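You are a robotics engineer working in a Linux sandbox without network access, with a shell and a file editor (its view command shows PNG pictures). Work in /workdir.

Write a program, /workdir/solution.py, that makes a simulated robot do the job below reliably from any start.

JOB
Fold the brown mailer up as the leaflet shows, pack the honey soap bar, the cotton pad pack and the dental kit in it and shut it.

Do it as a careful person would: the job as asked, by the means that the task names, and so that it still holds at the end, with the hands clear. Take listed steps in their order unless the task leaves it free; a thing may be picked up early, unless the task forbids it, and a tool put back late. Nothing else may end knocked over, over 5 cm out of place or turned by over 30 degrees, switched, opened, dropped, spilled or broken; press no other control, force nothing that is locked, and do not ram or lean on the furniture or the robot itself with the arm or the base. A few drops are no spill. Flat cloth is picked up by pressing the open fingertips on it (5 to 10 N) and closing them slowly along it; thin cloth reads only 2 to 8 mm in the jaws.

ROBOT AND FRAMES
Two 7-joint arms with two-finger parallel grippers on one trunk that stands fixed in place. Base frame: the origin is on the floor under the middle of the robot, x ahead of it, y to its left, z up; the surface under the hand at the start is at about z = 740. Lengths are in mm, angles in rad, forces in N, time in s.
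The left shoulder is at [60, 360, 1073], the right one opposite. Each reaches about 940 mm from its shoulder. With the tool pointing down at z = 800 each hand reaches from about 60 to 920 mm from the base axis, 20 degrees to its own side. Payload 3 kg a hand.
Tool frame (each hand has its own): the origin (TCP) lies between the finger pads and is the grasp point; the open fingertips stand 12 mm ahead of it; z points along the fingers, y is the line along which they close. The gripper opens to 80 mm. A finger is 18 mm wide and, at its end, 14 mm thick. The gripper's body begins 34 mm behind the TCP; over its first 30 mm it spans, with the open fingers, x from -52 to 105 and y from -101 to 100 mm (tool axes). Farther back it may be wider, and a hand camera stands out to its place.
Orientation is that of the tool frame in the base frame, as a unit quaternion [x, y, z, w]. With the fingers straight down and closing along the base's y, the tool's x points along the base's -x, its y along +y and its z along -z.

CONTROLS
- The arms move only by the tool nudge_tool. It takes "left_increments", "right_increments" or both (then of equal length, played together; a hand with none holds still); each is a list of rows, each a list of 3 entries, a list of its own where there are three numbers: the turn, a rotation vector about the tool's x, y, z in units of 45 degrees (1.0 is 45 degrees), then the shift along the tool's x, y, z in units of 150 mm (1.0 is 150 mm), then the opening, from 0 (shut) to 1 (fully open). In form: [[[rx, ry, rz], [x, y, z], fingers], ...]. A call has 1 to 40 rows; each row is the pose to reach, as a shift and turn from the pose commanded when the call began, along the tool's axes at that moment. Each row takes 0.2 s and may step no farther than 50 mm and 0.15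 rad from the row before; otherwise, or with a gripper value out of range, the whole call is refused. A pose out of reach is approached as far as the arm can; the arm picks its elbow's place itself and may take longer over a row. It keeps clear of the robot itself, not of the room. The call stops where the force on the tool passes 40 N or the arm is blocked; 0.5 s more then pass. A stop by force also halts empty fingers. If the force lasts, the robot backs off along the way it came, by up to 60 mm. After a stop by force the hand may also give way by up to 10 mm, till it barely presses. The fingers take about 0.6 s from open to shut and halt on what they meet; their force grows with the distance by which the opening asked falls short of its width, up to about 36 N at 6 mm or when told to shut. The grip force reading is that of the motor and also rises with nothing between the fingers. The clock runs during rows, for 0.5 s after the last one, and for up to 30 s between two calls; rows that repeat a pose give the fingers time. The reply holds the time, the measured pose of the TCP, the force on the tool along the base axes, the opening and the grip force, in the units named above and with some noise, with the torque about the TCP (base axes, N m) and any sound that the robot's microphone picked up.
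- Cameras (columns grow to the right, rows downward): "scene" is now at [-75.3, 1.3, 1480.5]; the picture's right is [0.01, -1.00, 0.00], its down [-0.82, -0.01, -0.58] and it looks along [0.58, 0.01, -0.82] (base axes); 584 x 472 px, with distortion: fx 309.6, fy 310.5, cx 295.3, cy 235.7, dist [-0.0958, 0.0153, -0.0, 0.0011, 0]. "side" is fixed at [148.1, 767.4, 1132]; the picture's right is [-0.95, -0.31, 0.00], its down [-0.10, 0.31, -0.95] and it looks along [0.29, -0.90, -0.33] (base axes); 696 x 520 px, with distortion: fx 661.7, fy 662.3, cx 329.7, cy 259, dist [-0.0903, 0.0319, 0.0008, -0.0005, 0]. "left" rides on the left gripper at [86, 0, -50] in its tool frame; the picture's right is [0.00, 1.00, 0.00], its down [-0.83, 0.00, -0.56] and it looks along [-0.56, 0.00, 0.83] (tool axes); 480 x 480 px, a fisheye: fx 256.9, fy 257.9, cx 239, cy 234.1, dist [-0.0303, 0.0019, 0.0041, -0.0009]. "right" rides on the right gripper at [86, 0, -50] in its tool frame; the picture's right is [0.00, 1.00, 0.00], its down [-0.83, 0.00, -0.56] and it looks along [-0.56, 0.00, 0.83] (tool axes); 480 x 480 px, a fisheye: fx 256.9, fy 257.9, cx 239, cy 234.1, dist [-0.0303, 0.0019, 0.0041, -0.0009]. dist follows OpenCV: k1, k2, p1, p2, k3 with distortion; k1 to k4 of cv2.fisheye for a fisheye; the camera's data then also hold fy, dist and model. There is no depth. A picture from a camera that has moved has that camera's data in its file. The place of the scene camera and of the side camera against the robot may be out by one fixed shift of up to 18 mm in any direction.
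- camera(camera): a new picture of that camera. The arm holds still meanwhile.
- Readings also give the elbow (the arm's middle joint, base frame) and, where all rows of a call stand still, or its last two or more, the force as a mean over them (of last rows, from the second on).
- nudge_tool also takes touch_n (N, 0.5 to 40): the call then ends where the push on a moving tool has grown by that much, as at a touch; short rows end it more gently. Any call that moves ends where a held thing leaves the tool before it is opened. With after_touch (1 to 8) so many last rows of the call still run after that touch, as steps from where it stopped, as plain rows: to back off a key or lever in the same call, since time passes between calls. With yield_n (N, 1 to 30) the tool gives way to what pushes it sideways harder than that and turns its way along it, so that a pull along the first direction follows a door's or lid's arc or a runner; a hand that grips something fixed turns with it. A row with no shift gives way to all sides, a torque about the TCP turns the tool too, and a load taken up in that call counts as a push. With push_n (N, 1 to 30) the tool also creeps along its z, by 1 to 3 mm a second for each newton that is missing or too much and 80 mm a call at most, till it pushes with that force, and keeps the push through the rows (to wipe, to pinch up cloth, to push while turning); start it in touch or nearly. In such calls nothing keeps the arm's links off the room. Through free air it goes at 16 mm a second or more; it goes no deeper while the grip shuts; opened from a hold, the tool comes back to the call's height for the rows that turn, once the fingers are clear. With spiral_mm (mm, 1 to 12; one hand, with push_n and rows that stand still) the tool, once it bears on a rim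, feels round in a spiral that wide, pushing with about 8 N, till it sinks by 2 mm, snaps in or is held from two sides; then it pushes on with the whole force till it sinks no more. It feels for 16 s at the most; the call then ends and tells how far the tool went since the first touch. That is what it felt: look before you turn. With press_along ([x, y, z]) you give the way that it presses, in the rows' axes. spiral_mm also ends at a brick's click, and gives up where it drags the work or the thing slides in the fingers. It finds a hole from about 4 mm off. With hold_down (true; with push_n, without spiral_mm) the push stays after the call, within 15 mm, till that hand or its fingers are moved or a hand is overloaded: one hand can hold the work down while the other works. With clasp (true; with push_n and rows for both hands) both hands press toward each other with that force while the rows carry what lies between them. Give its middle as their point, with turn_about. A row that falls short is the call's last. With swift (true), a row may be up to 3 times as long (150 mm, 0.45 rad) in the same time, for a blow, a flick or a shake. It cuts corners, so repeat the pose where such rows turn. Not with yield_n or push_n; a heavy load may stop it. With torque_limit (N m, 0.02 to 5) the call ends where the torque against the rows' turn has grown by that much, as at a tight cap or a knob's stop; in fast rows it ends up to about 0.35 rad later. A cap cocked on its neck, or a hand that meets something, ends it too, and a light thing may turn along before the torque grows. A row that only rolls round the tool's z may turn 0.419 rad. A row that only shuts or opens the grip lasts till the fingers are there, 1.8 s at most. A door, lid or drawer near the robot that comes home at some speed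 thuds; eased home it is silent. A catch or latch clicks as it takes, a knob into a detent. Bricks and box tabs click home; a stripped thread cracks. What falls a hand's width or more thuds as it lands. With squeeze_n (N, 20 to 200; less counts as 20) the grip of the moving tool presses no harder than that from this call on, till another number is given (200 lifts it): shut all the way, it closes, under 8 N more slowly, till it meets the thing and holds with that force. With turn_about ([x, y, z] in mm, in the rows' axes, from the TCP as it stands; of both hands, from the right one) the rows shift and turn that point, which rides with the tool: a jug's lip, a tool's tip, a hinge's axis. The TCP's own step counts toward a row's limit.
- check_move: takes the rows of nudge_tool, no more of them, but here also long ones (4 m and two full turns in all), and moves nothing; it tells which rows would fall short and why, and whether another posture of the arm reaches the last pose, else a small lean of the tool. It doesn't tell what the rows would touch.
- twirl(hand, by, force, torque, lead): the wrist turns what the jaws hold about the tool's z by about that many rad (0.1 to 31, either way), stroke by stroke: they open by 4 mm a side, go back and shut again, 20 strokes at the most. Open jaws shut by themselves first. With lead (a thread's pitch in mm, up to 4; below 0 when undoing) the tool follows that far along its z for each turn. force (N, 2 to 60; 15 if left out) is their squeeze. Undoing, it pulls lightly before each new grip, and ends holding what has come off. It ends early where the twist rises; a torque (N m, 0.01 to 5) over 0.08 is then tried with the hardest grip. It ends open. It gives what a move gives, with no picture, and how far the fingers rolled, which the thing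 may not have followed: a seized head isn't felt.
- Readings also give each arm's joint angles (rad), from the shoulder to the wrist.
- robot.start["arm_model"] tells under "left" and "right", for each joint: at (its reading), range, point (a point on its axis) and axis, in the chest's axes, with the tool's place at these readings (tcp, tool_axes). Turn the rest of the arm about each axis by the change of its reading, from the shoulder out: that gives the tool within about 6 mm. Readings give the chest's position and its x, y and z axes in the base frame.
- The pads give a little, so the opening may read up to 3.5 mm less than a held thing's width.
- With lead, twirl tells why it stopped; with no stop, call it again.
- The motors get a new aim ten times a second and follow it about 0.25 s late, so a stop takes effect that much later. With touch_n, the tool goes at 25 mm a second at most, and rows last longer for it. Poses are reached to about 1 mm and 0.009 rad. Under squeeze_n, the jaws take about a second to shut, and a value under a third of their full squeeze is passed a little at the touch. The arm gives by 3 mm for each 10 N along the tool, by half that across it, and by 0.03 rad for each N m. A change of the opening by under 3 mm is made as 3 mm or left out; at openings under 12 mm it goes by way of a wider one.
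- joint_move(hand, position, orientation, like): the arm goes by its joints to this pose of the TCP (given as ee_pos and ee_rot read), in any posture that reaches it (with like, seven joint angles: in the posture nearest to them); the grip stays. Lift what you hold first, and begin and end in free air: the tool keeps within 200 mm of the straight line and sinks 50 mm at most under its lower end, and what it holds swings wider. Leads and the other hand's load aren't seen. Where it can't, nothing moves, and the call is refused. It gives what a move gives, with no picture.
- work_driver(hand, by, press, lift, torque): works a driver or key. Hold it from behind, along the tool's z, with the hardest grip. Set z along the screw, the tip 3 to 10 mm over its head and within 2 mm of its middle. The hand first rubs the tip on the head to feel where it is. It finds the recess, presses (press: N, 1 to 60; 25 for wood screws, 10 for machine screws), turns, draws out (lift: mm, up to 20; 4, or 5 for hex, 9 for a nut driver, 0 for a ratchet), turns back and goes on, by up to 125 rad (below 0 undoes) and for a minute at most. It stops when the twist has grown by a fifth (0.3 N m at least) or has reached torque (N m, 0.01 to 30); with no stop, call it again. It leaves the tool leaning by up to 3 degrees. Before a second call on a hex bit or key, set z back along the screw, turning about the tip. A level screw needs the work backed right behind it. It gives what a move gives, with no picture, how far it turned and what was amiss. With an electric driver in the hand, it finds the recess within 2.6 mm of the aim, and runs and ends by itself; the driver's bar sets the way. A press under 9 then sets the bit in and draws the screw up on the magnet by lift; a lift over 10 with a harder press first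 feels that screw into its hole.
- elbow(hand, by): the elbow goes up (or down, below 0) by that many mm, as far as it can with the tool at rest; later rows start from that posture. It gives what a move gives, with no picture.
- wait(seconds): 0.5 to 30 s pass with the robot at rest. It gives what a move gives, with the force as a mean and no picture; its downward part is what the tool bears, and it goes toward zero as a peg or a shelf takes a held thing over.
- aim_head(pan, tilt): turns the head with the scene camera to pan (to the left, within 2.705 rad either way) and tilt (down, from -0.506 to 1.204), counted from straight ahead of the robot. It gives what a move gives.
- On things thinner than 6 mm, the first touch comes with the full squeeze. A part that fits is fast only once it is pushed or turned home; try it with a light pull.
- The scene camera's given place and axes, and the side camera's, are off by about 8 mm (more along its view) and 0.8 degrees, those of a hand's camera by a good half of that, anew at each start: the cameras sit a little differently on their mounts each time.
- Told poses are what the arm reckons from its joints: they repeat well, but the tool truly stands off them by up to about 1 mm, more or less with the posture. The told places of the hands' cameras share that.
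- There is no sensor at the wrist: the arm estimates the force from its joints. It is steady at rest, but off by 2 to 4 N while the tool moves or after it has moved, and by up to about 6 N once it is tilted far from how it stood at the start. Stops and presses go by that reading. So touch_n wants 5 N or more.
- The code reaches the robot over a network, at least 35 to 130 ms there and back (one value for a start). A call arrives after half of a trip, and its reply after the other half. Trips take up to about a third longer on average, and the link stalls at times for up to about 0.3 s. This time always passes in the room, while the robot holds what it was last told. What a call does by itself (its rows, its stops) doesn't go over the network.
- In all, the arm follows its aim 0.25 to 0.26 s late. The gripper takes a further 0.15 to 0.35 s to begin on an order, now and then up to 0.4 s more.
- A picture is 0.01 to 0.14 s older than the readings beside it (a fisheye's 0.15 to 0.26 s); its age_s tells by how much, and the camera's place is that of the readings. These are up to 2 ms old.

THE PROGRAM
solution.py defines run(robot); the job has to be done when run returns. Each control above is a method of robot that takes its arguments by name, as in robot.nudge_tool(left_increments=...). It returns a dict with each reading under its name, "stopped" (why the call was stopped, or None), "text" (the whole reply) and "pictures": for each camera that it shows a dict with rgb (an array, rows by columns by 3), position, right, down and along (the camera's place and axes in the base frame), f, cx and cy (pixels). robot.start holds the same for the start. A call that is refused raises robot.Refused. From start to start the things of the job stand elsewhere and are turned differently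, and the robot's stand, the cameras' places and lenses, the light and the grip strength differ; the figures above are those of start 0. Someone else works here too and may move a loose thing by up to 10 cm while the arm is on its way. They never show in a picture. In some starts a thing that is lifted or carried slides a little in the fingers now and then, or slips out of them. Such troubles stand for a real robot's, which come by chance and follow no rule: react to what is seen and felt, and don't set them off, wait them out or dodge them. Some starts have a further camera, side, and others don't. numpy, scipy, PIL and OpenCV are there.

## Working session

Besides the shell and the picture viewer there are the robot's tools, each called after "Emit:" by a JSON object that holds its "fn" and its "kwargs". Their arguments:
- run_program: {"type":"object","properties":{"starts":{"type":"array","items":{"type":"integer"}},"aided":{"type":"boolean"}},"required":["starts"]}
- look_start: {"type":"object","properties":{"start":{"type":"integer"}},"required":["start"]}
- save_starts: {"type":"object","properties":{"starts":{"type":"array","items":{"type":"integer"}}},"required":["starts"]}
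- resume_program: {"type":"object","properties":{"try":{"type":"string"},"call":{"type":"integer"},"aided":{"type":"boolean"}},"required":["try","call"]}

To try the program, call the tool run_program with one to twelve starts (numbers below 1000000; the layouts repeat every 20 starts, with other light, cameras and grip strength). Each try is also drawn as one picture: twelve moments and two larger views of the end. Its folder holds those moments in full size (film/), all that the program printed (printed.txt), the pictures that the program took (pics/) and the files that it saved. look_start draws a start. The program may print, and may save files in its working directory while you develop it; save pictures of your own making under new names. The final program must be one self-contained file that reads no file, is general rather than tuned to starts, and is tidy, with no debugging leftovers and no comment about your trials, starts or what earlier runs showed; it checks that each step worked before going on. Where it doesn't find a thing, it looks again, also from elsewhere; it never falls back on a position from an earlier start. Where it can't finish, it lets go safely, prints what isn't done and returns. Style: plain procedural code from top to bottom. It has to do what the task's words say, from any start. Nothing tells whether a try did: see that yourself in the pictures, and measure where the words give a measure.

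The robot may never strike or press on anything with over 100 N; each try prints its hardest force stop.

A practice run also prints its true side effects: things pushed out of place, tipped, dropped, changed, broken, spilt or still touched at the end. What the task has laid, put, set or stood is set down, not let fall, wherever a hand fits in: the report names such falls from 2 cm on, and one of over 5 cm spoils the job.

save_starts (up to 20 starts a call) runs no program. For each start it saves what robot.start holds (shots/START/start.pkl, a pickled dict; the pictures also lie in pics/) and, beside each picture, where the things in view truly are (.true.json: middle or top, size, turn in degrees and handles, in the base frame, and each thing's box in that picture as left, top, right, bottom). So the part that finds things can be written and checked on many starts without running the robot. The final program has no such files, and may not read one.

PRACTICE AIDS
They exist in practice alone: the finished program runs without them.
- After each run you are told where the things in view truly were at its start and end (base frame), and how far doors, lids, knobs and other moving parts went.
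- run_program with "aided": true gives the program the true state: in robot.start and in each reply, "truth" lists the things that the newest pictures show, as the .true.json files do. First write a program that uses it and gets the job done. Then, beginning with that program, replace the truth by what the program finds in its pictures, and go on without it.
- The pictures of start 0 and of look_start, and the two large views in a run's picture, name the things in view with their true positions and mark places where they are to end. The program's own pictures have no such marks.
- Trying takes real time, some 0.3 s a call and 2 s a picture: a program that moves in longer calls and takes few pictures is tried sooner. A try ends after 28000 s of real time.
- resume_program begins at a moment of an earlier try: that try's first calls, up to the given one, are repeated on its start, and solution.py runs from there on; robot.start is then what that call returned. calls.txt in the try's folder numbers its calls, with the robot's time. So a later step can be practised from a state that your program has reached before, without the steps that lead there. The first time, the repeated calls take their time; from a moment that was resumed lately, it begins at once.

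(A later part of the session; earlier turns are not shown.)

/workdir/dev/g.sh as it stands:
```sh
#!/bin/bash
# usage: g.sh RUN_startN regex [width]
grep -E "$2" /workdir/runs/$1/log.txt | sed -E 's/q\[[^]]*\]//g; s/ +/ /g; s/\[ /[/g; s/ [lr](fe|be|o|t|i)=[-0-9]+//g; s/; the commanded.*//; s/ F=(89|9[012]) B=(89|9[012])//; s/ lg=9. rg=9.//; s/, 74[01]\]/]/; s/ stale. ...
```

Emit:
{"fn": "run_program", "kwargs": {"starts": [174,173,194,184,185,186,187,188], "aided": true}}

```text
start 174: the program ran to its end; ended at 916 s after 345 calls; force stops 0; side effects: none; picture: runs/088_start174/film.png
truly, at the start (base frame, mm): brown mailer middle [459.0, -182.0, 741.0], turned -101.0 degrees; honey soap bar middle [459.0, 252.0, 753.0], turned -118.0 degrees; brown mailer inside top [462.0, -183.0, 743.0], turned -101.0 degrees; cotton pad pack middle [525.0, 201.0, 752.0], turned -124.0 degrees; dental kit middle [583.0, 156.0, 752.0], turned -130.0 degrees; welcome goods tray middle [518.0, 206.0, 744.0], turned -128.0 degrees; brown mailer back wall middle [547.0, -200.0, 741.0], turned to -0.0 degrees (shut 90.0, open 0.0); brown mailer right back ear middle [522.0, -318.0, 741.0], turned to 0.0 degrees (shut 90.0, open 0.0); brown mailer right outer wall middle [433.0, -311.0, 741.0], turned to -0.0 degrees (shut 90.0, open 0.0); brown mailer lid middle [634.0, -217.0, 741.0], turned to -0.0 degrees (shut 90.0, open 0.0); brown mailer right wall top middle [426.0, -346.0, 741.0], turned to 0.0 degrees (shut 90.0, open 0.0); brown mailer right lid wing middle [613.0, -326.0, 741.0], turned to 0.0 degrees (shut 90.0, open 0.0); brown mailer front wall middle [371.0, -165.0, 741.0], turned to 0.0 degrees (shut 90.0, open 0.0); brown mailer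 right front ear middle [348.0, -283.0, 741.0], turned to -0.0 degrees (shut 90.0, open 0.0); brown mailer right inner wall middle [420.0, -381.0, 741.0], turned to 0.0 degrees (shut 90.0, open 0.0); brown mailer left back ear middle [569.0, -81.0, 741.0], turned to 0.0 degrees (shut 90.0, open 0.0)
truly, at the end (base frame, mm): brown mailer middle [438.0, -120.0, 741.0], turned -85.0 degrees; honey soap bar middle [465.0, -82.0, 752.0], turned -89.0 degrees; brown mailer inside top [442.0, -120.0, 743.0], turned -85.0 degrees; cotton pad pack middle [471.0, -162.0, 751.0], turned -86.0 degrees; dental kit middle [428.0, -118.0, 751.0], turned -86.0 degrees; brown mailer left wall top middle [430.0, -26.0, 807.0], turned to 88.9 degrees (shut 90.0, open 0.0); brown mailer right wall top middle [446.0, -215.0, 807.0], turned to 88.4 degrees (shut 90.0, open 0.0); brown mailer left outer wall middle [430.0, -22.0, 774.0], turned to 89.6 degrees (shut 90.0, open 0.0); brown mailer left lid wing middle [432.0, -35.0, 780.0], turned to 92.8 degrees (shut 90.0, open 0.0); brown mailer right front ear middle [414.0, -218.0, 773.0], turned to 89.5 degrees (shut 90.0, open 0.0); brown mailer right outer wall middle [446.0, -219.0, 774.0], turned to 89.6 degrees (shut 90.0, open 0.0); brown mailer left inner wall middle [430.0, -29.0, 775.0], turned to 90.4 degrees (shut 90.0, open 0.0); brown mailer left front ear middle [398.0, -28.0, 773.0], turned to 89.5 degrees (shut 90.0, open 0.0); brown mailer right lid wing middle [446.0, -206.0, 780.0], turned to 92.1 degrees (shut 90.0, open 0.0); brown mailer right inner wall middle [446.0, -212.0, 775.0], turned to 90.9 degrees (shut 90.0, open 0.0); brown mailer left back ear middle [461.0, -23.0, 772.0], turned to 89.5 degrees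 (shut 90.0, open 0.0)
truly, parts that move: brown mailer back wall turns from 90 (shut) to 0 (open) degrees: -0 at the start, -0 to 137.7 on the way, 91 at the end; brown mailer right back ear turns from 90 (shut) to 0 (open) degrees: 0 at the start, 0 to 160.4 on the way, 89.5 at the end; brown mailer right outer wall turns from 90 (shut) to 0 (open) degrees: -0 at the start, -0 to 90 on the way, 89.6 at the end; brown mailer lid turns from 90 (shut) to 0 (open) degrees: -0 at the start, -73 to 91.3 on the way, 91.2 at the end; brown mailer right wall top turns from 90 (shut) to 0 (open) degrees: 0 at the start, 0 to 98 on the way, 88.4 at the end; brown mailer right lid wing turns from 90 (shut) to 0 (open) degrees: 0 at the start, -1 to 155.3 on the way, 92.1 at the end; brown mailer front wall turns from 90 (shut) to 0 (open) degrees: 0 at the start, -37.6 to 118.9 on the way, 89.3 at the end; brown mailer right front ear turns from 90 (shut) to 0 (open) degrees: -0 at the start, -0 to 158 on the way, 89.5 at the end

start 173: the program ran to its end; ended at 888 s after 336 calls; force stops 1, the hardest at 40 N; side effects: cotton pad pack was let fall 4 cm into its place; picture: runs/088_start173/film.png
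truly, at the start (base frame, mm): brown mailer middle [430.0, -127.0, 741.0], turned -110.0 degrees; honey soap bar middle [462.0, 213.0, 753.0], turned -34.0 degrees; brown mailer inside top [434.0, -128.0, 743.0], turned -110.0 degrees; cotton pad pack middle [520.0, 273.0, 752.0], turned -41.0 degrees; dental kit middle [571.0, 326.0, 752.0], turned -47.0 degrees; brown mailer lid middle [598.0, -188.0, 741.0], turned to -0.0 degrees (shut 90.0, open 0.0); welcome goods tray middle [514.0, 267.0, 744.0], turned -44.0 degrees; brown mailer back wall middle [515.0, -158.0, 741.0], turned to -0.0 degrees (shut 90.0, open 0.0); brown mailer left lid wing middle [636.0, -83.0, 741.0], turned to 0.0 degrees (shut 90.0, open 0.0); brown mailer left back ear middle [554.0, -44.0, 741.0], turned to 0.0 degrees (shut 90.0, open 0.0); brown mailer tuck flap middle [678.0, -217.0, 741.0], turned to -0.0 degrees (shut 90.0, open 0.0); brown mailer right lid wing middle [560.0, -292.0, 741.0], turned to 0.0 degrees (shut 90.0, open 0.0); brown mailer right back ear middle [472.0, -270.0, 741.0], turned to 0.0 degrees (shut 90.0, open 0.0); mailer leaflet middle [838.0, -175.0, 873.0], turned -80.0 degrees; brown mailer left outer wall middle [475.0, -4.0, 741.0], turned to -0.0 degrees (shut 90.0, open 0.0); brown mailer left wall top middle [487.0, 30.0, 741.0], turned to 0.0 degrees (shut 90.0, open 0.0)
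truly, at the end (base frame, mm): brown mailer middle [423.0, -130.0, 741.0], turned -87.0 degrees; honey soap bar middle [451.0, -88.0, 765.0], turned 92.0 degrees; brown mailer inside top [427.0, -130.0, 743.0], turned -87.0 degrees; cotton pad pack middle [457.0, -170.0, 751.0], turned 94.0 degrees; dental kit middle [416.0, -127.0, 751.0], turned -87.0 degrees; brown mailer left wall top middle [418.0, -35.0, 807.0], turned to 89.2 degrees (shut 90.0, open 0.0); brown mailer right wall top middle [429.0, -225.0, 807.0], turned to 88.1 degrees (shut 90.0, open 0.0); brown mailer left outer wall middle [417.0, -31.0, 774.0], turned to 89.6 degrees (shut 90.0, open 0.0); brown mailer right front ear middle [397.0, -227.0, 773.0], turned to 89.5 degrees (shut 90.0, open 0.0); brown mailer left lid wing middle [419.0, -44.0, 780.0], turned to 93.0 degrees (shut 90.0, open 0.0); brown mailer right outer wall middle [429.0, -228.0, 774.0], turned to 89.6 degrees (shut 90.0, open 0.0); brown mailer left front ear middle [385.0, -37.0, 773.0], turned to 89.5 degrees (shut 90.0, open 0.0); brown mailer right lid wing middle [429.0, -216.0, 780.0], turned to 91.8 degrees (shut 90.0, open 0.0); brown mailer left inner wall middle [418.0, -39.0, 775.0], turned to 90.2 degrees (shut 90.0, open 0.0); brown mailer right inner wall middle [429.0, -221.0, 775.0], turned to 91.3 degrees (shut 90.0, open 0.0); brown mailer left back ear middle [449.0, -33.0, 772.0], turned to 89.5 degrees (shut 90.0, open 0.0)
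truly, parts that move: brown mailer lid turns from 90 (shut) to 0 (open) degrees: -0 at the start, -74.5 to 91.3 on the way, 91.3 at the end; brown mailer back wall turns from 90 (shut) to 0 (open) degrees: -0 at the start, -0 to 137.8 on the way, 91.1 at the end; brown mailer left lid wing turns from 90 (shut) to 0 (open) degrees: 0 at the start, -1.2 to 157 on the way, 93 at the end; brown mailer left back ear turns from 90 (shut) to 0 (open) degrees: 0 at the start, -0.5 to 159.2 on the way, 89.5 at the end; brown mailer tuck flap turns from 90 (shut) to 0 (open) degrees: -0 at the start, -1.6 to 124.3 on the way, 88.3 at the end; brown mailer right lid wing turns from 90 (shut) to 0 (open) degrees: 0 at the start, -1 to 155 on the way, 91.8 at the end; brown mailer right back ear turns from 90 (shut) to 0 (open) degrees: 0 at the start, 0 to 159.5 on the way, 89.5 at the end; brown mailer left outer wall turns from 90 (shut) to 0 (open) degrees: -0 at the start, -2.5 to 90 on the way, 89.6 at the end

start 194: the program ran to its end; ended at 872 s after 332 calls; force stops 0; side effects: none; picture: runs/088_start194/film.png
truly, at the start (base frame, mm): brown mailer middle [459.0, -182.0, 741.0], turned -101.0 degrees; honey soap bar middle [459.0, 252.0, 753.0], turned -118.0 degrees; brown mailer inside top [463.0, -183.0, 743.0], turned -101.0 degrees; cotton pad pack middle [524.0, 201.0, 752.0], turned -124.0 degrees; dental kit middle [583.0, 156.0, 752.0], turned -130.0 degrees; brown mailer right lid wing middle [613.0, -325.0, 741.0], turned to 0.0 degrees (shut 90.0, open 0.0); brown mailer lid middle [634.0, -216.0, 741.0], turned to -0.0 degrees (shut 90.0, open 0.0); brown mailer right back ear middle [522.0, -317.0, 741.0], turned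 to 0.0 degrees (shut 90.0, open 0.0); brown mailer tuck flap middle [717.0, -233.0, 741.0], turned to -0.0 degrees (shut 90.0, open 0.0); brown mailer back wall middle [547.0, -199.0, 741.0], turned to -0.0 degrees (shut 90.0, open 0.0); welcome goods tray middle [518.0, 206.0, 744.0], turned -128.0 degrees; mailer leaflet middle [864.0, -258.0, 873.0], turned -99.0 degrees; brown mailer right outer wall middle [433.0, -311.0, 741.0], turned to -0.0 degrees (shut 90.0, open 0.0); brown mailer right wall top middle [427.0, -346.0, 741.0], turned to 0.0 degrees (shut 90.0, open 0.0); brown mailer left lid wing middle [655.0, -107.0, 741.0], turned to 0.0 degrees (shut 90.0, open 0.0); brown mailer right inner wall middle [420.0, -380.0, 741.0], turned to 0.0 degrees (shut 90.0, open 0.0)
truly, at the end (base frame, mm): brown mailer middle [416.0, -122.0, 741.0], turned -86.0 degrees; honey soap bar middle [443.0, -83.0, 752.0], turned -84.0 degrees; brown mailer inside top [420.0, -122.0, 743.0], turned -86.0 degrees; cotton pad pack middle [437.0, -159.0, 751.0], turned -90.0 degrees; dental kit middle [400.0, -116.0, 751.0], turned -90.0 degrees; brown mailer left wall top middle [409.0, -27.0, 807.0], turned to 89.0 degrees (shut 90.0, open 0.0); brown mailer right wall top middle [422.0, -217.0, 807.0], turned to 89.4 degrees (shut 90.0, open 0.0); brown mailer right front ear middle [390.0, -220.0, 773.0], turned to 89.5 degrees (shut 90.0, open 0.0); brown mailer left outer wall middle [409.0, -24.0, 774.0], turned to 89.6 degrees (shut 90.0, open 0.0); brown mailer right outer wall middle [423.0, -221.0, 774.0], turned to 89.6 degrees (shut 90.0, open 0.0); brown mailer left lid wing middle [410.0, -36.0, 780.0], turned to 90.9 degrees (shut 90.0, open 0.0); brown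 mailer right lid wing middle [423.0, -207.0, 780.0], turned to 94.4 degrees (shut 90.0, open 0.0); brown mailer left front ear middle [377.0, -30.0, 773.0], turned to 89.5 degrees (shut 90.0, open 0.0); brown mailer left inner wall middle [409.0, -31.0, 775.0], turned to 90.4 degrees (shut 90.0, open 0.0); brown mailer right inner wall middle [422.0, -214.0, 775.0], turned to 90.0 degrees (shut 90.0, open 0.0); brown mailer left back ear middle [440.0, -25.0, 772.0], turned to 89.5 degrees (shut 90.0, open 0.0)
truly, parts that move: brown mailer right lid wing turns from 90 (shut) to 0 (open) degrees: 0 at the start, -0.5 to 159.2 on the way, 94.4 at the end; brown mailer lid turns from 90 (shut) to 0 (open) degrees: -0 at the start, -73.1 to 91.3 on the way, 91.3 at the end; brown mailer right back ear turns from 90 (shut) to 0 (open) degrees: 0 at the start, 0 to 161.9 on the way, 89.5 at the end; brown mailer tuck flap turns from 90 (shut) to 0 (open) degrees: -0 at the start, -2.4 to 123.5 on the way, 88.3 at the end; brown mailer back wall turns from 90 (shut) to 0 (open) degrees: -0 at the start, -0 to 137.5 on the way, 91.1 at the end; brown mailer right outer wall turns from 90 (shut) to 0 (open) degrees: -0 at the start, -0 to 89.7 on the way, 89.6 at the end; brown mailer right wall top turns from 90 (shut) to 0 (open) degrees: 0 at the start, 0 to 97.8 on the way, 89.4 at the end; brown mailer left lid wing turns from 90 (shut) to 0 (open) degrees: 0 at the start, -0.2 to 153.3 on the way, 90.9 at the end

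start 184: the program ran to its end; ended at 975 s after 377 calls; force stops 0; side effects: none; picture: runs/088_start184/film.png
truly, at the start (base frame, mm): brown mailer middle [509.0, -272.0, 741.0], turned -71.0 degrees; honey soap bar middle [676.0, 138.0, 753.0], turned 124.0 degrees; brown mailer inside top [513.0, -270.0, 743.0], turned -71.0 degrees; cotton pad pack middle [599.0, 104.0, 752.0], turned 117.0 degrees; dental kit middle [532.0, 75.0, 752.0], turned 111.0 degrees; welcome goods tray middle [607.0, 108.0, 744.0], turned 114.0 degrees; brown mailer right outer wall middle [552.0, -395.0, 741.0], turned to -0.0 degrees (shut 90.0, open 0.0); brown mailer right wall top middle [564.0, -429.0, 741.0], turned to 0.0 degrees (shut 90.0, open 0.0); brown mailer right back ear middle [632.0, -356.0, 741.0], turned to 0.0 degrees (shut 90.0, open 0.0); brown mailer right inner wall middle [575.0, -463.0, 741.0], turned to 0.0 degrees (shut 90.0, open 0.0); brown mailer right front ear middle [465.0, -415.0, 741.0], turned to -0.0 degrees (shut 90.0, open 0.0); brown mailer back wall middle [594.0, -242.0, 741.0], turned to -0.0 degrees (shut 90.0, open 0.0); brown mailer right lid wing middle [714.0, -318.0, 741.0], turned to 0.0 degrees (shut 90.0, open 0.0); brown mailer front wall middle [424.0, -301.0, 741.0], turned to 0.0 degrees (shut 90.0, open 0.0); brown mailer lid middle [677.0, -213.0, 741.0], turned to -0.0 degrees (shut 90.0, open 0.0); brown mailer left lid wing middle [641.0, -108.0, 741.0], turned to 0.0 degrees (shut 90.0, open 0.0)
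truly, at the end (base frame, mm): brown mailer middle [451.0, -144.0, 741.0], turned -86.0 degrees; honey soap bar middle [475.0, -88.0, 752.0], turned 93.0 degrees; brown mailer inside top [455.0, -143.0, 743.0], turned -86.0 degrees; cotton pad pack middle [482.0, -195.0, 751.0], turned 97.0 degrees; dental kit middle [435.0, -138.0, 751.0], turned 95.0 degrees; brown mailer right lid wing middle [455.0, -230.0, 824.0], turned to 92.1 degrees (shut 90.0, open 0.0); brown mailer left lid wing middle [442.0, -57.0, 824.0], turned to 91.0 degrees (shut 90.0, open 0.0); brown mailer right wall top middle [458.0, -239.0, 807.0], turned to 88.6 degrees (shut 90.0, open 0.0); brown mailer left wall top middle [444.0, -49.0, 807.0], turned to 85.6 degrees (shut 90.0, open 0.0); brown mailer tuck flap middle [398.0, -147.0, 861.0], turned to 75.5 degrees (shut 90.0, open 0.0); brown mailer right front ear middle [426.0, -241.0, 773.0], turned to 89.5 degrees (shut 90.0, open 0.0); brown mailer right outer wall middle [458.0, -242.0, 774.0], turned to 89.6 degrees (shut 90.0, open 0.0); brown mailer left outer wall middle [444.0, -45.0, 774.0], turned to 89.6 degrees (shut 90.0, open 0.0); brown mailer right inner wall middle [457.0, -235.0, 775.0], turned to 90.7 degrees (shut 90.0, open 0.0); brown mailer left front ear middle [412.0, -51.0, 773.0], turned to 89.5 degrees (shut 90.0, open 0.0); brown mailer left inner wall middle [444.0, -52.0, 775.0], turned to 93.8 degrees (shut 90.0, open 0.0)
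truly, parts that move: brown mailer right outer wall turns from 90 (shut) to 0 (open) degrees: -0 at the start, -0 to 90.1 on the way, 89.6 at the end; brown mailer right wall top turns from 90 (shut) to 0 (open) degrees: 0 at the start, 0 to 98 on the way, 88.6 at the end; brown mailer right back ear turns from 90 (shut) to 0 (open) degrees: 0 at the start, 0 to 159.5 on the way, 89.5 at the end; brown mailer right inner wall turns from 90 (shut) to 0 (open) degrees: 0 at the start, 0 to 109.8 on the way, 90.7 at the end; brown mailer right front ear turns from 90 (shut) to 0 (open) degrees: -0 at the start, -0 to 159.6 on the way, 89.5 at the end; brown mailer back wall turns from 90 (shut) to 0 (open) degrees: -0 at the start, -0 to 137.6 on the way, 91.2 at the end; brown mailer right lid wing turns from 90 (shut) to 0 (open) degrees: 0 at the start, -1 to 155.4 on the way, 92.1 at the end; brown mailer front wall turns from 90 (shut) to 0 (open) degrees: 0 at the start, -36.3 to 119.1 on the way, 90.2 at the end

start 185: the program ran to its end; ended at 890 s after 340 calls; force stops 0; side effects: none; picture: runs/088_start185/film.png
truly, at the start (base frame, mm): brown mailer middle [519.0, -173.0, 741.0], turned -116.0 degrees; honey soap bar middle [422.0, 258.0, 753.0], turned -107.0 degrees; brown mailer inside top [522.0, -175.0, 743.0], turned -116.0 degrees; cotton pad pack middle [496.0, 221.0, 752.0], turned -113.0 degrees; dental kit middle [562.0, 187.0, 752.0], turned -119.0 degrees; welcome goods tray middle [489.0, 224.0, 744.0], turned -117.0 degrees; brown mailer back wall middle [600.0, -213.0, 741.0], turned to -0.0 degrees (shut 90.0, open 0.0); brown mailer left back ear middle [652.0, -104.0, 741.0], turned to 0.0 degrees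 (shut 90.0, open 0.0); brown mailer left outer wall middle [577.0, -56.0, 741.0], turned to -0.0 degrees (shut 90.0, open 0.0); brown mailer lid middle [679.0, -252.0, 741.0], turned to -0.0 degrees (shut 90.0, open 0.0); brown mailer front wall middle [439.0, -133.0, 741.0], turned to 0.0 degrees (shut 90.0, open 0.0); brown mailer right back ear middle [545.0, -320.0, 741.0], turned to 0.0 degrees (shut 90.0, open 0.0); brown mailer right outer wall middle [461.0, -290.0, 741.0], turned to -0.0 degrees (shut 90.0, open 0.0); brown mailer left wall top middle [593.0, -23.0, 741.0], turned to 0.0 degrees (shut 90.0, open 0.0); brown mailer left lid wing middle [728.0, -153.0, 741.0], turned to 0.0 degrees (shut 90.0, open 0.0); brown mailer left front ear middle [493.0, -25.0, 741.0], turned to -0.0 degrees (shut 90.0, open 0.0)
truly, at the end (base frame, mm): brown mailer middle [425.0, -118.0, 741.0], turned -86.0 degrees; honey soap bar middle [450.0, -77.0, 752.0], turned -84.0 degrees; brown mailer inside top [429.0, -118.0, 743.0], turned -86.0 degrees; cotton pad pack middle [457.0, -158.0, 751.0], turned -86.0 degrees; dental kit middle [416.0, -116.0, 751.0], turned -85.0 degrees; brown mailer left wall top middle [418.0, -23.0, 807.0], turned to 89.4 degrees (shut 90.0, open 0.0); brown mailer right wall top middle [432.0, -213.0, 807.0], turned to 89.0 degrees (shut 90.0, open 0.0); brown mailer left outer wall middle [418.0, -20.0, 774.0], turned to 89.6 degrees (shut 90.0, open 0.0); brown mailer left lid wing middle [420.0, -33.0, 780.0], turned to 93.5 degrees (shut 90.0, open 0.0); brown mailer right front ear middle [400.0, -215.0, 773.0], turned to 89.5 degrees (shut 90.0, open 0.0); brown mailer right outer wall middle [432.0, -216.0, 774.0], turned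 to 89.6 degrees (shut 90.0, open 0.0); brown mailer left front ear middle [386.0, -26.0, 773.0], turned to 89.5 degrees (shut 90.0, open 0.0); brown mailer left inner wall middle [418.0, -27.0, 775.0], turned to 90.0 degrees (shut 90.0, open 0.0); brown mailer right lid wing middle [432.0, -204.0, 780.0], turned to 92.3 degrees (shut 90.0, open 0.0); brown mailer right inner wall middle [432.0, -209.0, 775.0], turned to 90.3 degrees (shut 90.0, open 0.0); brown mailer left back ear middle [449.0, -21.0, 772.0], turned to 89.5 degrees (shut 90.0, open 0.0)
truly, parts that move: brown mailer back wall turns from 90 (shut) to 0 (open) degrees: -0 at the start, -0 to 138.1 on the way, 91 at the end; brown mailer left back ear turns from 90 (shut) to 0 (open) degrees: 0 at the start, -0.5 to 160.7 on the way, 89.5 at the end; brown mailer left outer wall turns from 90 (shut) to 0 (open) degrees: -0 at the start, -2.7 to 90.3 on the way, 89.6 at the end; brown mailer lid turns from 90 (shut) to 0 (open) degrees: -0 at the start, -73.5 to 91.3 on the way, 91.3 at the end; brown mailer front wall turns from 90 (shut) to 0 (open) degrees: 0 at the start, -38 to 119.9 on the way, 89.4 at the end; brown mailer right back ear turns from 90 (shut) to 0 (open) degrees: 0 at the start, 0 to 160.5 on the way, 89.5 at the end; brown mailer right outer wall turns from 90 (shut) to 0 (open) degrees: -0 at the start, -0 to 90.3 on the way, 89.6 at the end; brown mailer left wall top turns from 90 (shut) to 0 (open) degrees: 0 at the start, 0 to 97.9 on the way, 89.4 at the end

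start 186: the program ran to its end; ended at 871 s after 326 calls; force stops 0; side effects: none; picture: runs/088_start186/film.png
truly, at the start (base frame, mm): brown mailer middle [553.0, -139.0, 741.0], turned -65.0 degrees; honey soap bar middle [607.0, 151.0, 753.0], turned 36.0 degrees; brown mailer inside top [556.0, -138.0, 743.0], turned -65.0 degrees; cotton pad pack middle [570.0, 225.0, 752.0], turned 29.0 degrees; dental kit middle [538.0, 292.0, 752.0], turned 24.0 degrees; brown mailer front wall middle [471.0, -178.0, 741.0], turned to 0.0 degrees (shut 90.0, open 0.0); brown mailer right front ear middle [524.0, -286.0, 741.0], turned to -0.0 degrees (shut 90.0, open 0.0); brown mailer right outer wall middle [608.0, -258.0, 741.0], turned to -0.0 degrees (shut 90.0, open 0.0); brown mailer right wall top middle [624.0, -290.0, 741.0], turned to 0.0 degrees (shut 90.0, open 0.0); brown mailer back wall middle [634.0, -101.0, 741.0], turned to -0.0 degrees (shut 90.0, open 0.0); brown mailer right back ear middle [684.0, -211.0, 741.0], turned to 0.0 degrees (shut 90.0, open 0.0); brown mailer right inner wall middle [639.0, -322.0, 741.0], turned to 0.0 degrees (shut 90.0, open 0.0); brown mailer left front ear middle [421.0, -68.0, 741.0], turned to -0.0 degrees (shut 90.0, open 0.0); brown mailer left outer wall middle [497.0, -21.0, 741.0], turned to -0.0 degrees (shut 90.0, open 0.0); brown mailer left back ear middle [582.0, 7.0, 741.0], turned to 0.0 degrees (shut 90.0, open 0.0); brown mailer left wall top middle [482.0, 12.0, 741.0], turned to 0.0 degrees (shut 90.0, open 0.0)
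truly, at the end (base frame, mm): brown mailer middle [433.0, -120.0, 741.0], turned -88.0 degrees; honey soap bar middle [464.0, -78.0, 752.0], turned 92.0 degrees; brown mailer inside top [437.0, -119.0, 743.0], turned -88.0 degrees; cotton pad pack middle [465.0, -156.0, 751.0], turned 92.0 degrees; dental kit middle [426.0, -119.0, 751.0], turned 92.0 degrees; brown mailer left wall top middle [429.0, -24.0, 807.0], turned to 86.8 degrees (shut 90.0, open 0.0); brown mailer right wall top middle [436.0, -215.0, 807.0], turned to 89.5 degrees (shut 90.0, open 0.0); brown mailer right outer wall middle [436.0, -218.0, 774.0], turned to 89.6 degrees (shut 90.0, open 0.0); brown mailer left outer wall middle [429.0, -21.0, 774.0], turned to 89.6 degrees (shut 90.0, open 0.0); brown mailer right front ear middle [404.0, -216.0, 773.0], turned to 89.5 degrees (shut 90.0, open 0.0); brown mailer right lid wing middle [437.0, -206.0, 780.0], turned to 92.0 degrees (shut 90.0, open 0.0); brown mailer left lid wing middle [431.0, -34.0, 780.0], turned to 92.7 degrees (shut 90.0, open 0.0); brown mailer left front ear middle [397.0, -26.0, 773.0], turned to 89.5 degrees (shut 90.0, open 0.0); brown mailer left inner wall middle [429.0, -28.0, 775.0], turned to 92.6 degrees (shut 90.0, open 0.0); brown mailer right inner wall middle [436.0, -211.0, 775.0], turned to 89.9 degrees (shut 90.0, open 0.0); brown mailer left back ear middle [460.0, -23.0, 772.0], turned to 89.5 degrees (shut 90.0, open 0.0)
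truly, parts that move: brown mailer front wall turns from 90 (shut) to 0 (open) degrees: 0 at the start, -38 to 120.1 on the way, 89.4 at the end; brown mailer right front ear turns from 90 (shut) to 0 (open) degrees: -0 at the start, -0 to 160.2 on the way, 89.5 at the end; brown mailer right outer wall turns from 90 (shut) to 0 (open) degrees: -0 at the start, -0.1 to 90.2 on the way, 89.6 at the end; brown mailer right wall top turns from 90 (shut) to 0 (open) degrees: 0 at the start, 0 to 98 on the way, 89.5 at the end; brown mailer back wall turns from 90 (shut) to 0 (open) degrees: -0 at the start, -0 to 137.9 on the way, 90.9 at the end; brown mailer right back ear turns from 90 (shut) to 0 (open) degrees: 0 at the start, 0 to 161.3 on the way, 89.5 at the end; brown mailer right inner wall turns from 90 (shut) to 0 (open) degrees: 0 at the start, 0 to 108.4 on the way, 89.9 at the end; brown mailer left front ear turns from 90 (shut) to 0 (open) degrees: -0 at the start, -0 to 158.5 on the way, 89.5 at the end

start 187: the program ran to its end; ended at 935 s after 350 calls; force stops 0; side effects: none; picture: runs/088_start187/film.png
truly, at the start (base frame, mm): brown mailer middle [587.0, -199.0, 741.0], turned 142.0 degrees; honey soap bar middle [506.0, 230.0, 753.0], turned 171.0 degrees; brown mailer inside top [585.0, -202.0, 743.0], turned 142.0 degrees; cotton pad pack middle [479.0, 152.0, 752.0], turned 164.0 degrees; dental kit middle [455.0, 82.0, 752.0], turned 158.0 degrees; brown mailer left back ear middle [627.0, -343.0, 741.0], turned to 0.0 degrees (shut 90.0, open 0.0); brown mailer back wall middle [531.0, -270.0, 741.0], turned to -0.0 degrees (shut 90.0, open 0.0); brown mailer left lid wing middle [565.0, -408.0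, 741.0], turned to 0.0 degrees (shut 90.0, open 0.0); brown mailer lid middle [477.0, -340.0, 741.0], turned to -0.0 degrees (shut 90.0, open 0.0); brown mailer left outer wall middle [690.0, -280.0, 741.0], turned to -0.0 degrees (shut 90.0, open 0.0); brown mailer tuck flap middle [425.0, -406.0, 741.0], turned to -0.0 degrees (shut 90.0, open 0.0); brown mailer left wall top middle [719.0, -302.0, 741.0], turned to 0.0 degrees (shut 90.0, open 0.0); brown mailer right lid wing middle [389.0, -271.0, 741.0], turned to 0.0 degrees (shut 90.0, open 0.0); brown mailer left inner wall middle [746.0, -323.0, 741.0], turned to 0.0 degrees (shut 90.0, open 0.0); brown mailer right back ear middle [437.0, -195.0, 741.0], turned to 0.0 degrees (shut 90.0, open 0.0); welcome goods tray middle [482.0, 159.0, 744.0], turned 161.0 degrees
truly, at the end (base frame, mm): brown mailer middle [423.0, -120.0, 741.0], turned -86.0 degrees; honey soap bar middle [452.0, -79.0, 752.0], turned -86.0 degrees; brown mailer inside top [427.0, -120.0, 743.0], turned -86.0 degrees; cotton pad pack middle [455.0, -158.0, 751.0], turned -85.0 degrees; dental kit middle [399.0, -115.0, 757.0], turned -89.0 degrees; brown mailer left wall top middle [416.0, -25.0, 807.0], turned to 88.1 degrees (shut 90.0, open 0.0); brown mailer right wall top middle [430.0, -215.0, 807.0], turned to 90.0 degrees (shut 90.0, open 0.0); brown mailer left outer wall middle [416.0, -22.0, 774.0], turned to 89.6 degrees (shut 90.0, open 0.0); brown mailer left lid wing middle [418.0, -34.0, 780.0], turned to 92.1 degrees (shut 90.0, open 0.0); brown mailer right front ear middle [398.0, -217.0, 773.0], turned to 89.5 degrees (shut 90.0, open 0.0); brown mailer right outer wall middle [430.0, -218.0, 774.0], turned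 to 89.6 degrees (shut 90.0, open 0.0); brown mailer left inner wall middle [416.0, -29.0, 775.0], turned to 91.2 degrees (shut 90.0, open 0.0); brown mailer left front ear middle [384.0, -28.0, 773.0], turned to 89.5 degrees (shut 90.0, open 0.0); brown mailer right lid wing middle [430.0, -206.0, 780.0], turned to 91.8 degrees (shut 90.0, open 0.0); brown mailer right inner wall middle [430.0, -211.0, 775.0], turned to 89.4 degrees (shut 90.0, open 0.0); brown mailer left back ear middle [447.0, -23.0, 772.0], turned to 89.5 degrees (shut 90.0, open 0.0)
truly, parts that move: brown mailer left back ear turns from 90 (shut) to 0 (open) degrees: 0 at the start, -0.5 to 160 on the way, 89.5 at the end; brown mailer back wall turns from 90 (shut) to 0 (open) degrees: -0 at the start, -0 to 137.7 on the way, 91.1 at the end; brown mailer left lid wing turns from 90 (shut) to 0 (open) degrees: 0 at the start, -1.1 to 155.3 on the way, 92.1 at the end; brown mailer lid turns from 90 (shut) to 0 (open) degrees: -0 at the start, -75.1 to 91.3 on the way, 91.3 at the end; brown mailer left outer wall turns from 90 (shut) to 0 (open) degrees: -0 at the start, -2.4 to 90.1 on the way, 89.6 at the end; brown mailer tuck flap turns from 90 (shut) to 0 (open) degrees: -0 at the start, -2.6 to 121.5 on the way, 88.3 at the end; brown mailer left wall top turns from 90 (shut) to 0 (open) degrees: 0 at the start, 0 to 97.9 on the way, 88.1 at the end; brown mailer right lid wing turns from 90 (shut) to 0 (open) degrees: 0 at the start, -0.8 to 154.7 on the way, 91.8 at the end

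start 188: the program ran to its end; ended at 887 s after 332 calls; force stops 0; side effects: none; picture: runs/088_start188/film.png
truly, at the start (base frame, mm): brown mailer middle [452.0, -193.0, 741.0], turned -95.0 degrees; honey soap bar middle [455.0, 148.0, 753.0], turned -77.0 degrees; brown mailer inside top [456.0, -193.0, 743.0], turned -95.0 degrees; cotton pad pack middle [538.0, 152.0, 752.0], turned -83.0 degrees; dental kit middle [612.0, 157.0, 752.0], turned -89.0 degrees; brown mailer right back ear middle [529.0, -321.0, 741.0], turned to 0.0 degrees (shut 90.0, open 0.0); brown mailer right outer wall middle [440.0, -323.0, 741.0], turned to -0.0 degrees (shut 90.0, open 0.0); brown mailer back wall middle [542.0, -201.0, 741.0], turned to -0.0 degrees (shut 90.0, open 0.0); brown mailer right wall top middle [437.0, -359.0, 741.0], turned to 0.0 degrees (shut 90.0, open 0.0); brown mailer right lid wing middle [620.0, -319.0, 741.0], turned to 0.0 degrees (shut 90.0, open 0.0); brown mailer right inner wall middle [434.0, -394.0, 741.0], turned to 0.0 degrees (shut 90.0, open 0.0); brown mailer lid middle [630.0, -209.0, 741.0], turned to -0.0 degrees (shut 90.0, open 0.0); brown mailer right front ear middle [353.0, -305.0, 741.0], turned to -0.0 degrees (shut 90.0, open 0.0); welcome goods tray middle [530.0, 152.0, 744.0], turned -87.0 degrees; brown mailer front wall middle [363.0, -185.0, 741.0], turned to 0.0 degrees (shut 90.0, open 0.0); brown mailer left back ear middle [551.0, -81.0, 741.0], turned to 0.0 degrees (shut 90.0, open 0.0)
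truly, at the end (base frame, mm): brown mailer middle [427.0, -118.0, 741.0], turned -87.0 degrees; honey soap bar middle [458.0, -80.0, 752.0], turned -85.0 degrees; brown mailer inside top [431.0, -118.0, 743.0], turned -87.0 degrees; cotton pad pack middle [462.0, -156.0, 751.0], turned -87.0 degrees; dental kit middle [421.0, -115.0, 751.0], turned -86.0 degrees; brown mailer left wall top middle [422.0, -23.0, 807.0], turned to 87.3 degrees (shut 90.0, open 0.0); brown mailer right wall top middle [433.0, -213.0, 807.0], turned to 88.4 degrees (shut 90.0, open 0.0); brown mailer left outer wall middle [422.0, -20.0, 774.0], turned to 89.6 degrees (shut 90.0, open 0.0); brown mailer left lid wing middle [423.0, -32.0, 780.0], turned to 92.9 degrees (shut 90.0, open 0.0); brown mailer right front ear middle [401.0, -215.0, 773.0], turned to 89.5 degrees (shut 90.0, open 0.0); brown mailer right outer wall middle [433.0, -217.0, 774.0], turned to 89.6 degrees (shut 90.0, open 0.0); brown mailer left front ear middle [390.0, -25.0, 773.0], turned to 89.5 degrees (shut 90.0, open 0.0); brown mailer left inner wall middle [422.0, -27.0, 775.0], turned to 92.0 degrees (shut 90.0, open 0.0); brown mailer right lid wing middle [433.0, -204.0, 780.0], turned to 92.1 degrees (shut 90.0, open 0.0); brown mailer right inner wall middle [433.0, -209.0, 775.0], turned to 90.9 degrees (shut 90.0, open 0.0); brown mailer left back ear middle [453.0, -21.0, 772.0], turned to 89.5 degrees (shut 90.0, open 0.0)
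truly, parts that move: brown mailer right back ear turns from 90 (shut) to 0 (open) degrees: 0 at the start, 0 to 160.3 on the way, 89.5 at the end; brown mailer right outer wall turns from 90 (shut) to 0 (open) degrees: -0 at the start, -0.1 to 90.4 on the way, 89.6 at the end; brown mailer back wall turns from 90 (shut) to 0 (open) degrees: -0 at the start, -0 to 137.7 on the way, 91.1 at the end; brown mailer right wall top turns from 90 (shut) to 0 (open) degrees: 0 at the start, 0 to 93.1 on the way, 88.4 at the end; brown mailer right lid wing turns from 90 (shut) to 0 (open) degrees: 0 at the start, -0.6 to 155.5 on the way, 92.1 at the end; brown mailer right inner wall turns from 90 (shut) to 0 (open) degrees: 0 at the start, 0 to 110.4 on the way, 90.9 at the end; brown mailer lid turns from 90 (shut) to 0 (open) degrees: -0 at the start, -72.4 to 91.3 on the way, 91.3 at the end; brown mailer right front ear turns from 90 (shut) to 0 (open) degrees: -0 at the start, -0 to 161.5 on the way, 89.5 at the end
```

```bash
cd /workdir && dev/g.sh 088_start184 "shut_lid|put the tuck|raise the lid|raise_lid" 230 | sed -E 's/shut_lid://; s/swing:[0-9]+//; s/shut_box:[0-9]+//'
```

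```text
291 t766 raise_lid:1319 |l [0 -68 39] F[0 -1 0] w70 |r [0 136 172] F[1 0 -1] w80 L=-42 T=42 M[430, -131] y-85 t0 
292 t771 raise_lid:1321 |l [0 -68 39] F[0 -1 1] w70 |r [1 70 122] F[0 1 2] w80 L=-37 T=115 M[427, -129] y-85 t0 
293 t780 raise_lid:1323 |l [0 -68 39] F[1 -2 1] w70 |r [0 71 122] F[2 1 2] w80 L=-37 T=116 M[427, -129] y-85 t0 
294 t784 raise_lid:1324 |l [0 -68 39] F[-1 -3 0] w70 |r [0 -15 135] F[3 3 0] w80 L=21 T=69 M[428, -129, 744] y-85 t3 
295 t793 raise_lid:1325 |l [0 -68 39] F[-1 -3 0] w70 |r [0 -15 135] F[3 3 0] w80 L=21 T=69 M[428, -129, 744] y-85 t2 
296 t795 raise_lid:1326 |l [0 -68 39] F[-1 -1 0] w70 |r [1 18 135] F[2 1 0] w80 L=7 T=79 M[427, -129] y-85 t0 
297 t798 raise_lid:1327 |l [0 -102 143] F[-2 1 0] w70 |r [0 26 225] F[2 0 0] w80 L=5 T=69 M[427, -129] y-85 t0 
## LOOK27 c301 t802 raise the lid: L=5 T=69 M[427, -129] y-85 t0 err[-0.1 -0.2]y-0.2 q 0.95 soap[-39 31 12]y0t0 pad[39 26 11]y0t0 kit[-3 -13 11]y0t0
303 t809 steady_box:1336 1364 |l [-101 -1 72] F[-1 1 0] w63 L=5 T=69 M[427, -129] y-85 t0 
304 t812 touch_down:285 steady_box:1337 1364 |l [-101 -1 67] F[1 0 0] w63 L=5 T=69 M[427, -129] y-85 t0 !! row 13 (left hand):  changed by as much as was asked
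305 t814 steady_box:1338 1364 |l [-102 -1 66] F[1 -2 5] w63 L=5 T=69 M[427, -129] y-85 t0 
306 t817 1366 |l [-101 -1 65] F[-2 0 3] w63 |r [0 45 177] F[0 0 0] w80 L=5 T=69 M[427, -129] y-85 t0 
307 t820  1367 |l [-101 -1 65] F[-2 0 3] w63 |r [0 24 147] F[1 -1 2] w80 L=13 T=88 M[427, -129] y-85 t0 
308 t821  1368 |l [-101 -1 65] F[-2 0 2] w63 |r [0 29 136] F[-1 -1 2] w75 L=11 T=106 M[427, -130] y-85 t0 
309 t823  1369 |l [-101 -1 65] F[-2 0 3] w63 |r [1 25 139] F[-1 -1 2] w59 L=11 T=111 M[427, -130] y-85 t0 
310 t824  1371 |l [-101 -1 65] F[-1 0 3] w63 |r [0 27 136] F[2 0 3] w52 L=11 T=121 M[427, -130] y-85 t0 
311 t830 1372 |l [-101 -1 65] F[-1 0 3] w63 |r [0 27 136] F[1 0 3] w52 L=11 T=121 M[427, -130] y-85 t0 
312 t833  1373 |l [-101 -1 64] F[-2 -1 2] w63 |r [0 -13 97] F[3 0 4] w54 L=49 T=120 M[426, -131] y-85 t0 
313 t835  1374 |l [-102 -1 64] F[-1 0 -1] w63 |r [0 -17 86] F[2 -1 2] w54 L=59 T=120 M[427, -131] y-85 t0 !! row 5 (left hand):  changed by as much as was asked
314 t838  1376 |l [-101 -1 63] F[-2 0 0] w63 |r [0 26 138] F[1 1 2] w59 L=18 T=107 M[433, -133, 742] y-85 t1 
315 t840  1371 |l [-101 -1 63] F[-1 1 -1] w63 |r [0 31 132] F[2 -1 7] w43 L=24 T=129 M[439, -132, 742] y-85 t1 
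316 t846 1372 |l [-101 -1 63] F[-2 2 -1] w63 |r [-1 31 132] F[1 -1 6] w43 L=24 T=129 M[439, -132, 742] y-85 t1 
317 t849  1373 |l [-101 -1 63] F[-1 0 0] w63 |r [0 -11 97] F[2 0 2] w53 L=57 T=105 M[439, -132] y-85 t0 
318 t850  1374 |l [-101 -1 63] F[-1 1 0] w63 |r [0 -12 96] F[2 1 2] w53 L=58 T=104 M[440, -132] y-85 t0 !! row 3 (right hand):  changed by as much as was asked
319 t853  1376 |l [-101 -1 63] F[-2 1 -1] w63 |r [0 25 138] F[1 0 1] w60 L=28 T=87 M[448, -133] y-85 t0 
320 t855  1371 |l [-101 -1 64] F[-2 3 1] w63 |r [0 34 134] F[5 -8 16] w39 F=90 B=84 L=39 T=123 M[448, -132, 743] y-85 t1 
321 t861 1372 |l [-101 -1 64] F[-2 3 1] w63 |r [-1 34 134] F[5 -7 16] w39 F=90 B=84 L=39 T=122 M[448, -132, 743] y-85 t1 
322 t864  1373 |l [-101 -1 63] F[-1 1 0] w63 |r [0 -13 97] F[2 -1 2] w54 F=90 B=84 L=60 T=91 M[446, -132] y-85 t0 
323 t865  1374 |l [-101 -1 63] F[-1 1 0] w63 |r [-1 -16 84] F[4 1 3] w54 F=90 B=84 L=68 T=90 M[447, -132] y-85 t0 
324 t868 1379 |l [-171 -1 144] F[0 0 -1] w63 |r [-1 -16 84] F[4 0 3] w54 L=68 T=90 M[447, -132] y-85 t0 
325 t869 1381 |l [-171 -1 144] F[0 0 -1] w63 |r [0 -22 84] F[3 2 2] w58 L=70 T=77 M[445, -133] y-85 t0 
326 t871 1381 |l [-171 -1 144] F[-1 -1 -2] w63 |r [0 -34 82] F[2 1 3] w80 L=72 T=76 M[439, -133] y-85 t0 
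327 t873 1382 |l [-171 -1 144] F[-1 -1 -2] w63 |r [-1 -37 66] F[5 -2 11] w80 L=85 T=62 M[438, -134] y-85 t0 
328 t876 1383 |l [-171 -1 144] F[-1 -1 -1] w63 |r [1 -38 153] F[2 0 0] w80 L=47 T=67 M[433, -134] y-86 t0 
## LOOK28 c332 t878 put the tuck flap in: L=47 T=67 M[433, -134] y-86 t0 err[0.9 -0.3]y0.7 T-3 q 0.91 soap[-44 29 12]y0t0 pad[47 26 11]y1t0 kit[-4 -16 11]y0t0
333 t883 steady_box:1336 1364 |l [-101 -1 72] F[-1 0 0] w63 L=47 T=67 M[433, -134] y-86 t0 
334 t886 touch_down:285 steady_box:1337 1364 |l [-101 0 67] F[-2 1 2] w63 L=47 T=67 M[433, -134] y-86 t0 !! row 12 (left hand):  changed by as much as was asked
335 t887 steady_box:1338 1364 |l [-101 0 67] F[-2 0 6] w63 L=47 T=67 M[433, -134] y-86 t0 
336 t890 1366 |l [-101 0 66] F[-1 1 6] w63 |r [0 -28 140] F[1 -1 1] w80 L=47 T=67 M[433, -134] y-86 t0 
337 t892  1367 |l [-101 0 66] F[-1 1 7] w63 |r [-1 -18 110] F[3 0 1] w80 L=50 T=89 M[433, -134] y-86 t0 
338 t893  1368 |l [-101 0 66] F[-2 1 5] w63 |r [0 -7 106] F[3 -1 2] w75 L=49 T=103 M[435, -135] y-85 t0 
339 t895  1369 |l [-101 0 66] F[-2 1 4] w63 |r [0 -12 106] F[2 -1 1] w59 L=50 T=104 M[437, -136] y-84 t0 
340 t896  1371 |l [-101 0 64] F[-2 0 1] w63 |r [0 -8 104] F[2 -1 3] w52 L=52 T=111 M[441, -137] y-85 t0 
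341 t902 1372 |l [-101 0 64] F[-2 0 0] w63 |r [0 -8 104] F[3 0 2] w52 L=52 T=111 M[441, -137] y-85 t0 
342 t905  1373 |l [-101 0 64] F[0 1 -2] w63 |r [1 -12 97] F[3 0 0] w53 L=61 T=92 M[451, -137] y-85 t0 
343 t907  1374 |l [-101 0 64] F[0 1 -2] w63 |r [0 -17 85] F[3 0 0] w54 L=69 T=88 M[453, -137] y-85 t0 
344 t909 1379 |l [-171 0 144] F[-2 -1 -1] w63 |r [0 -17 85] F[2 0 0] w54 L=68 T=87 M[453, -137] y-85 t0 
345 t911 1381 |l [-171 0 144] F[-2 -1 0] w63 |r [0 -22 85] F[2 0 1] w61 L=70 T=77 M[452, -137] y-85 t0 
346 t913 1381 |l [-171 0 144] F[-1 0 -1] w63 |r [0 -34 81] F[3 1 1] w80 L=73 T=76 M[446, -138] y-86 t0 
347 t915 1382 |l [-171 0 144] F[-2 0 -1] w63 |r [0 -38 67] F[3 -1 8] w80 L=85 T=63 M[444, -138] y-86 t0 
348 t918 1383 |l [-171 0 144] F[-2 0 0] w63 |r [0 -38 154] F[3 1 0] w80 L=49 T=66 M[439, -139] y-86 t0 
## LOOK29 c352 t920 put the tuck flap in: L=49 T=66 M[439, -139] y-86 t0 err[0.5 -0.2]y0.5 T-3 lg+11 q 0.92 soap[-49 27 12]y0t0 pad[49 26 11]y2t0 kit[-5 -16 11]y1t0
353 t925 steady_box:1336 1364 |l [-101 0 72] F[-1 0 0] w64 L=49 T=66 M[439, -139] y-86 t0 
354 t928 touch_down:285 steady_box:1337 1364 |l [-101 0 67] F[-2 0 0] w64 L=49 T=66 M[439, -139] y-86 t0 !! row 11 (left hand):  changed by as much as was asked
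355 t929 steady_box:1338 1364 |l [-101 0 67] F[-3 -2 6] w64 L=49 T=66 M[439, -139] y-86 t0 
356 t932 1366 |l [-101 0 66] F[-2 0 8] w64 |r [0 -30 136] F[1 1 2] w80 L=49 T=66 M[439, -139] y-86 t0 
357 t934  1367 |l [-101 0 66] F[-2 0 8] w64 |r [0 -17 110] F[2 1 2] w80 L=50 T=88 M[439, -139] y-86 t0 
358 t936  1368 |l [-101 0 66] F[-2 0 7] w64 |r [0 -7 106] F[2 0 1] w74 L=50 T=104 M[440, -139] y-85 t0 
359 t937  1369 |l [-101 0 65] F[-2 -2 4] w64 |r [0 -11 105] F[3 1 0] w57 L=50 T=106 M[443, -140] y-85 t0 
360 t939  1371 |l [-101 0 65] F[-2 0 3] w64 |r [0 -7 104] F[3 0 1] w51 L=52 T=113 M[446, -140, 742] y-85 t0 
361 t944 1372 |l [-101 0 65] F[-2 0 3] w64 |r [0 -7 104] F[3 0 1] w51 L=52 T=113 M[446, -140] y-85 t0 
362 t947  1373 |l [-101 0 64] F[-2 0 1] w64 |r [0 -12 97] F[2 1 1] w54 L=59 T=102 M[451, -141] y-85 t0 
363 t948  1374 |l [-101 0 64] F[-2 1 -1] w64 |r [0 -13 96] F[2 1 1] w54 L=60 T=98 M[454, -142] y-85 t0 !! row 2 (right hand):  changed by as much as was asked
364 t951  1376 |l [-101 0 64] F[-1 -1 0] w64 |r [0 -11 105] F[2 0 1] w60 L=57 T=79 M[459, -141] y-85 t0 
365 t952  1371 |l [-101 0 64] F[1 1 0] w64 |r [0 -2 103] F[2 -1 1] w43 L=61 T=87 M[470, -140] y-85 t0 
366 t958 1372 |l [-101 0 64] F[1 1 -1] w64 |r [0 -2 103] F[2 -1 1] w43 L=61 T=86 M[471, -140] y-85 t0 
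367 t961  1373 |l [-101 0 64] F[1 1 0] w64 |r [0 -11 97] F[3 1 1] w54 L=63 T=77 M[467, -141] y-86 t0 
368 t962  1374 |l [-101 0 64] F[0 2 0] w64 |r [0 -15 84] F[2 0 0] w54 L=70 T=78 M[467, -141] y-85 t0 
369 t965 1379 |l [-172 0 144] F[-2 0 0] w64 |r [0 -15 85] F[2 1 1] w54 L=70 T=78 M[467, -141] y-85 t0 
370 t966 1381 |l [-171 0 144] F[-2 0 0] w64 |r [0 -21 84] F[2 2 0] w58 L=72 T=77 M[464, -141] y-86 t0 
371 t968 1381 |l [-171 0 144] F[-1 -1 1] w64 |r [0 -33 81] F[2 3 0] w80 L=73 T=76 M[458, -142] y-86 t0 
372 t970 1382 |l [-171 0 144] F[-1 -1 0] w64 |r [0 -36 71] F[4 0 4] w80 L=81 T=76 M[456, -143] y-86 t0 !! row 9 (right hand):  changed by as much as was asked
373 t972 1383 |l [-171 0 144] F[-1 0 0] w64 |r [1 -35 161] F[2 1 -1] w80 L=49 T=76 M[451, -144] y-86 t0 
## LOOK30 c377 t975 put the tuck flap in: L=49 T=76 M[451, -144] y-86 t0 err[0.3 -0.2]y0.2 lg+10 q 0.92 soap[-54 28 12]y-1t0 pad[53 27 11]y3t0 kit[-7 -16 11]y1t0
## Not done: put the tuck flap in, and the steps after it.
```

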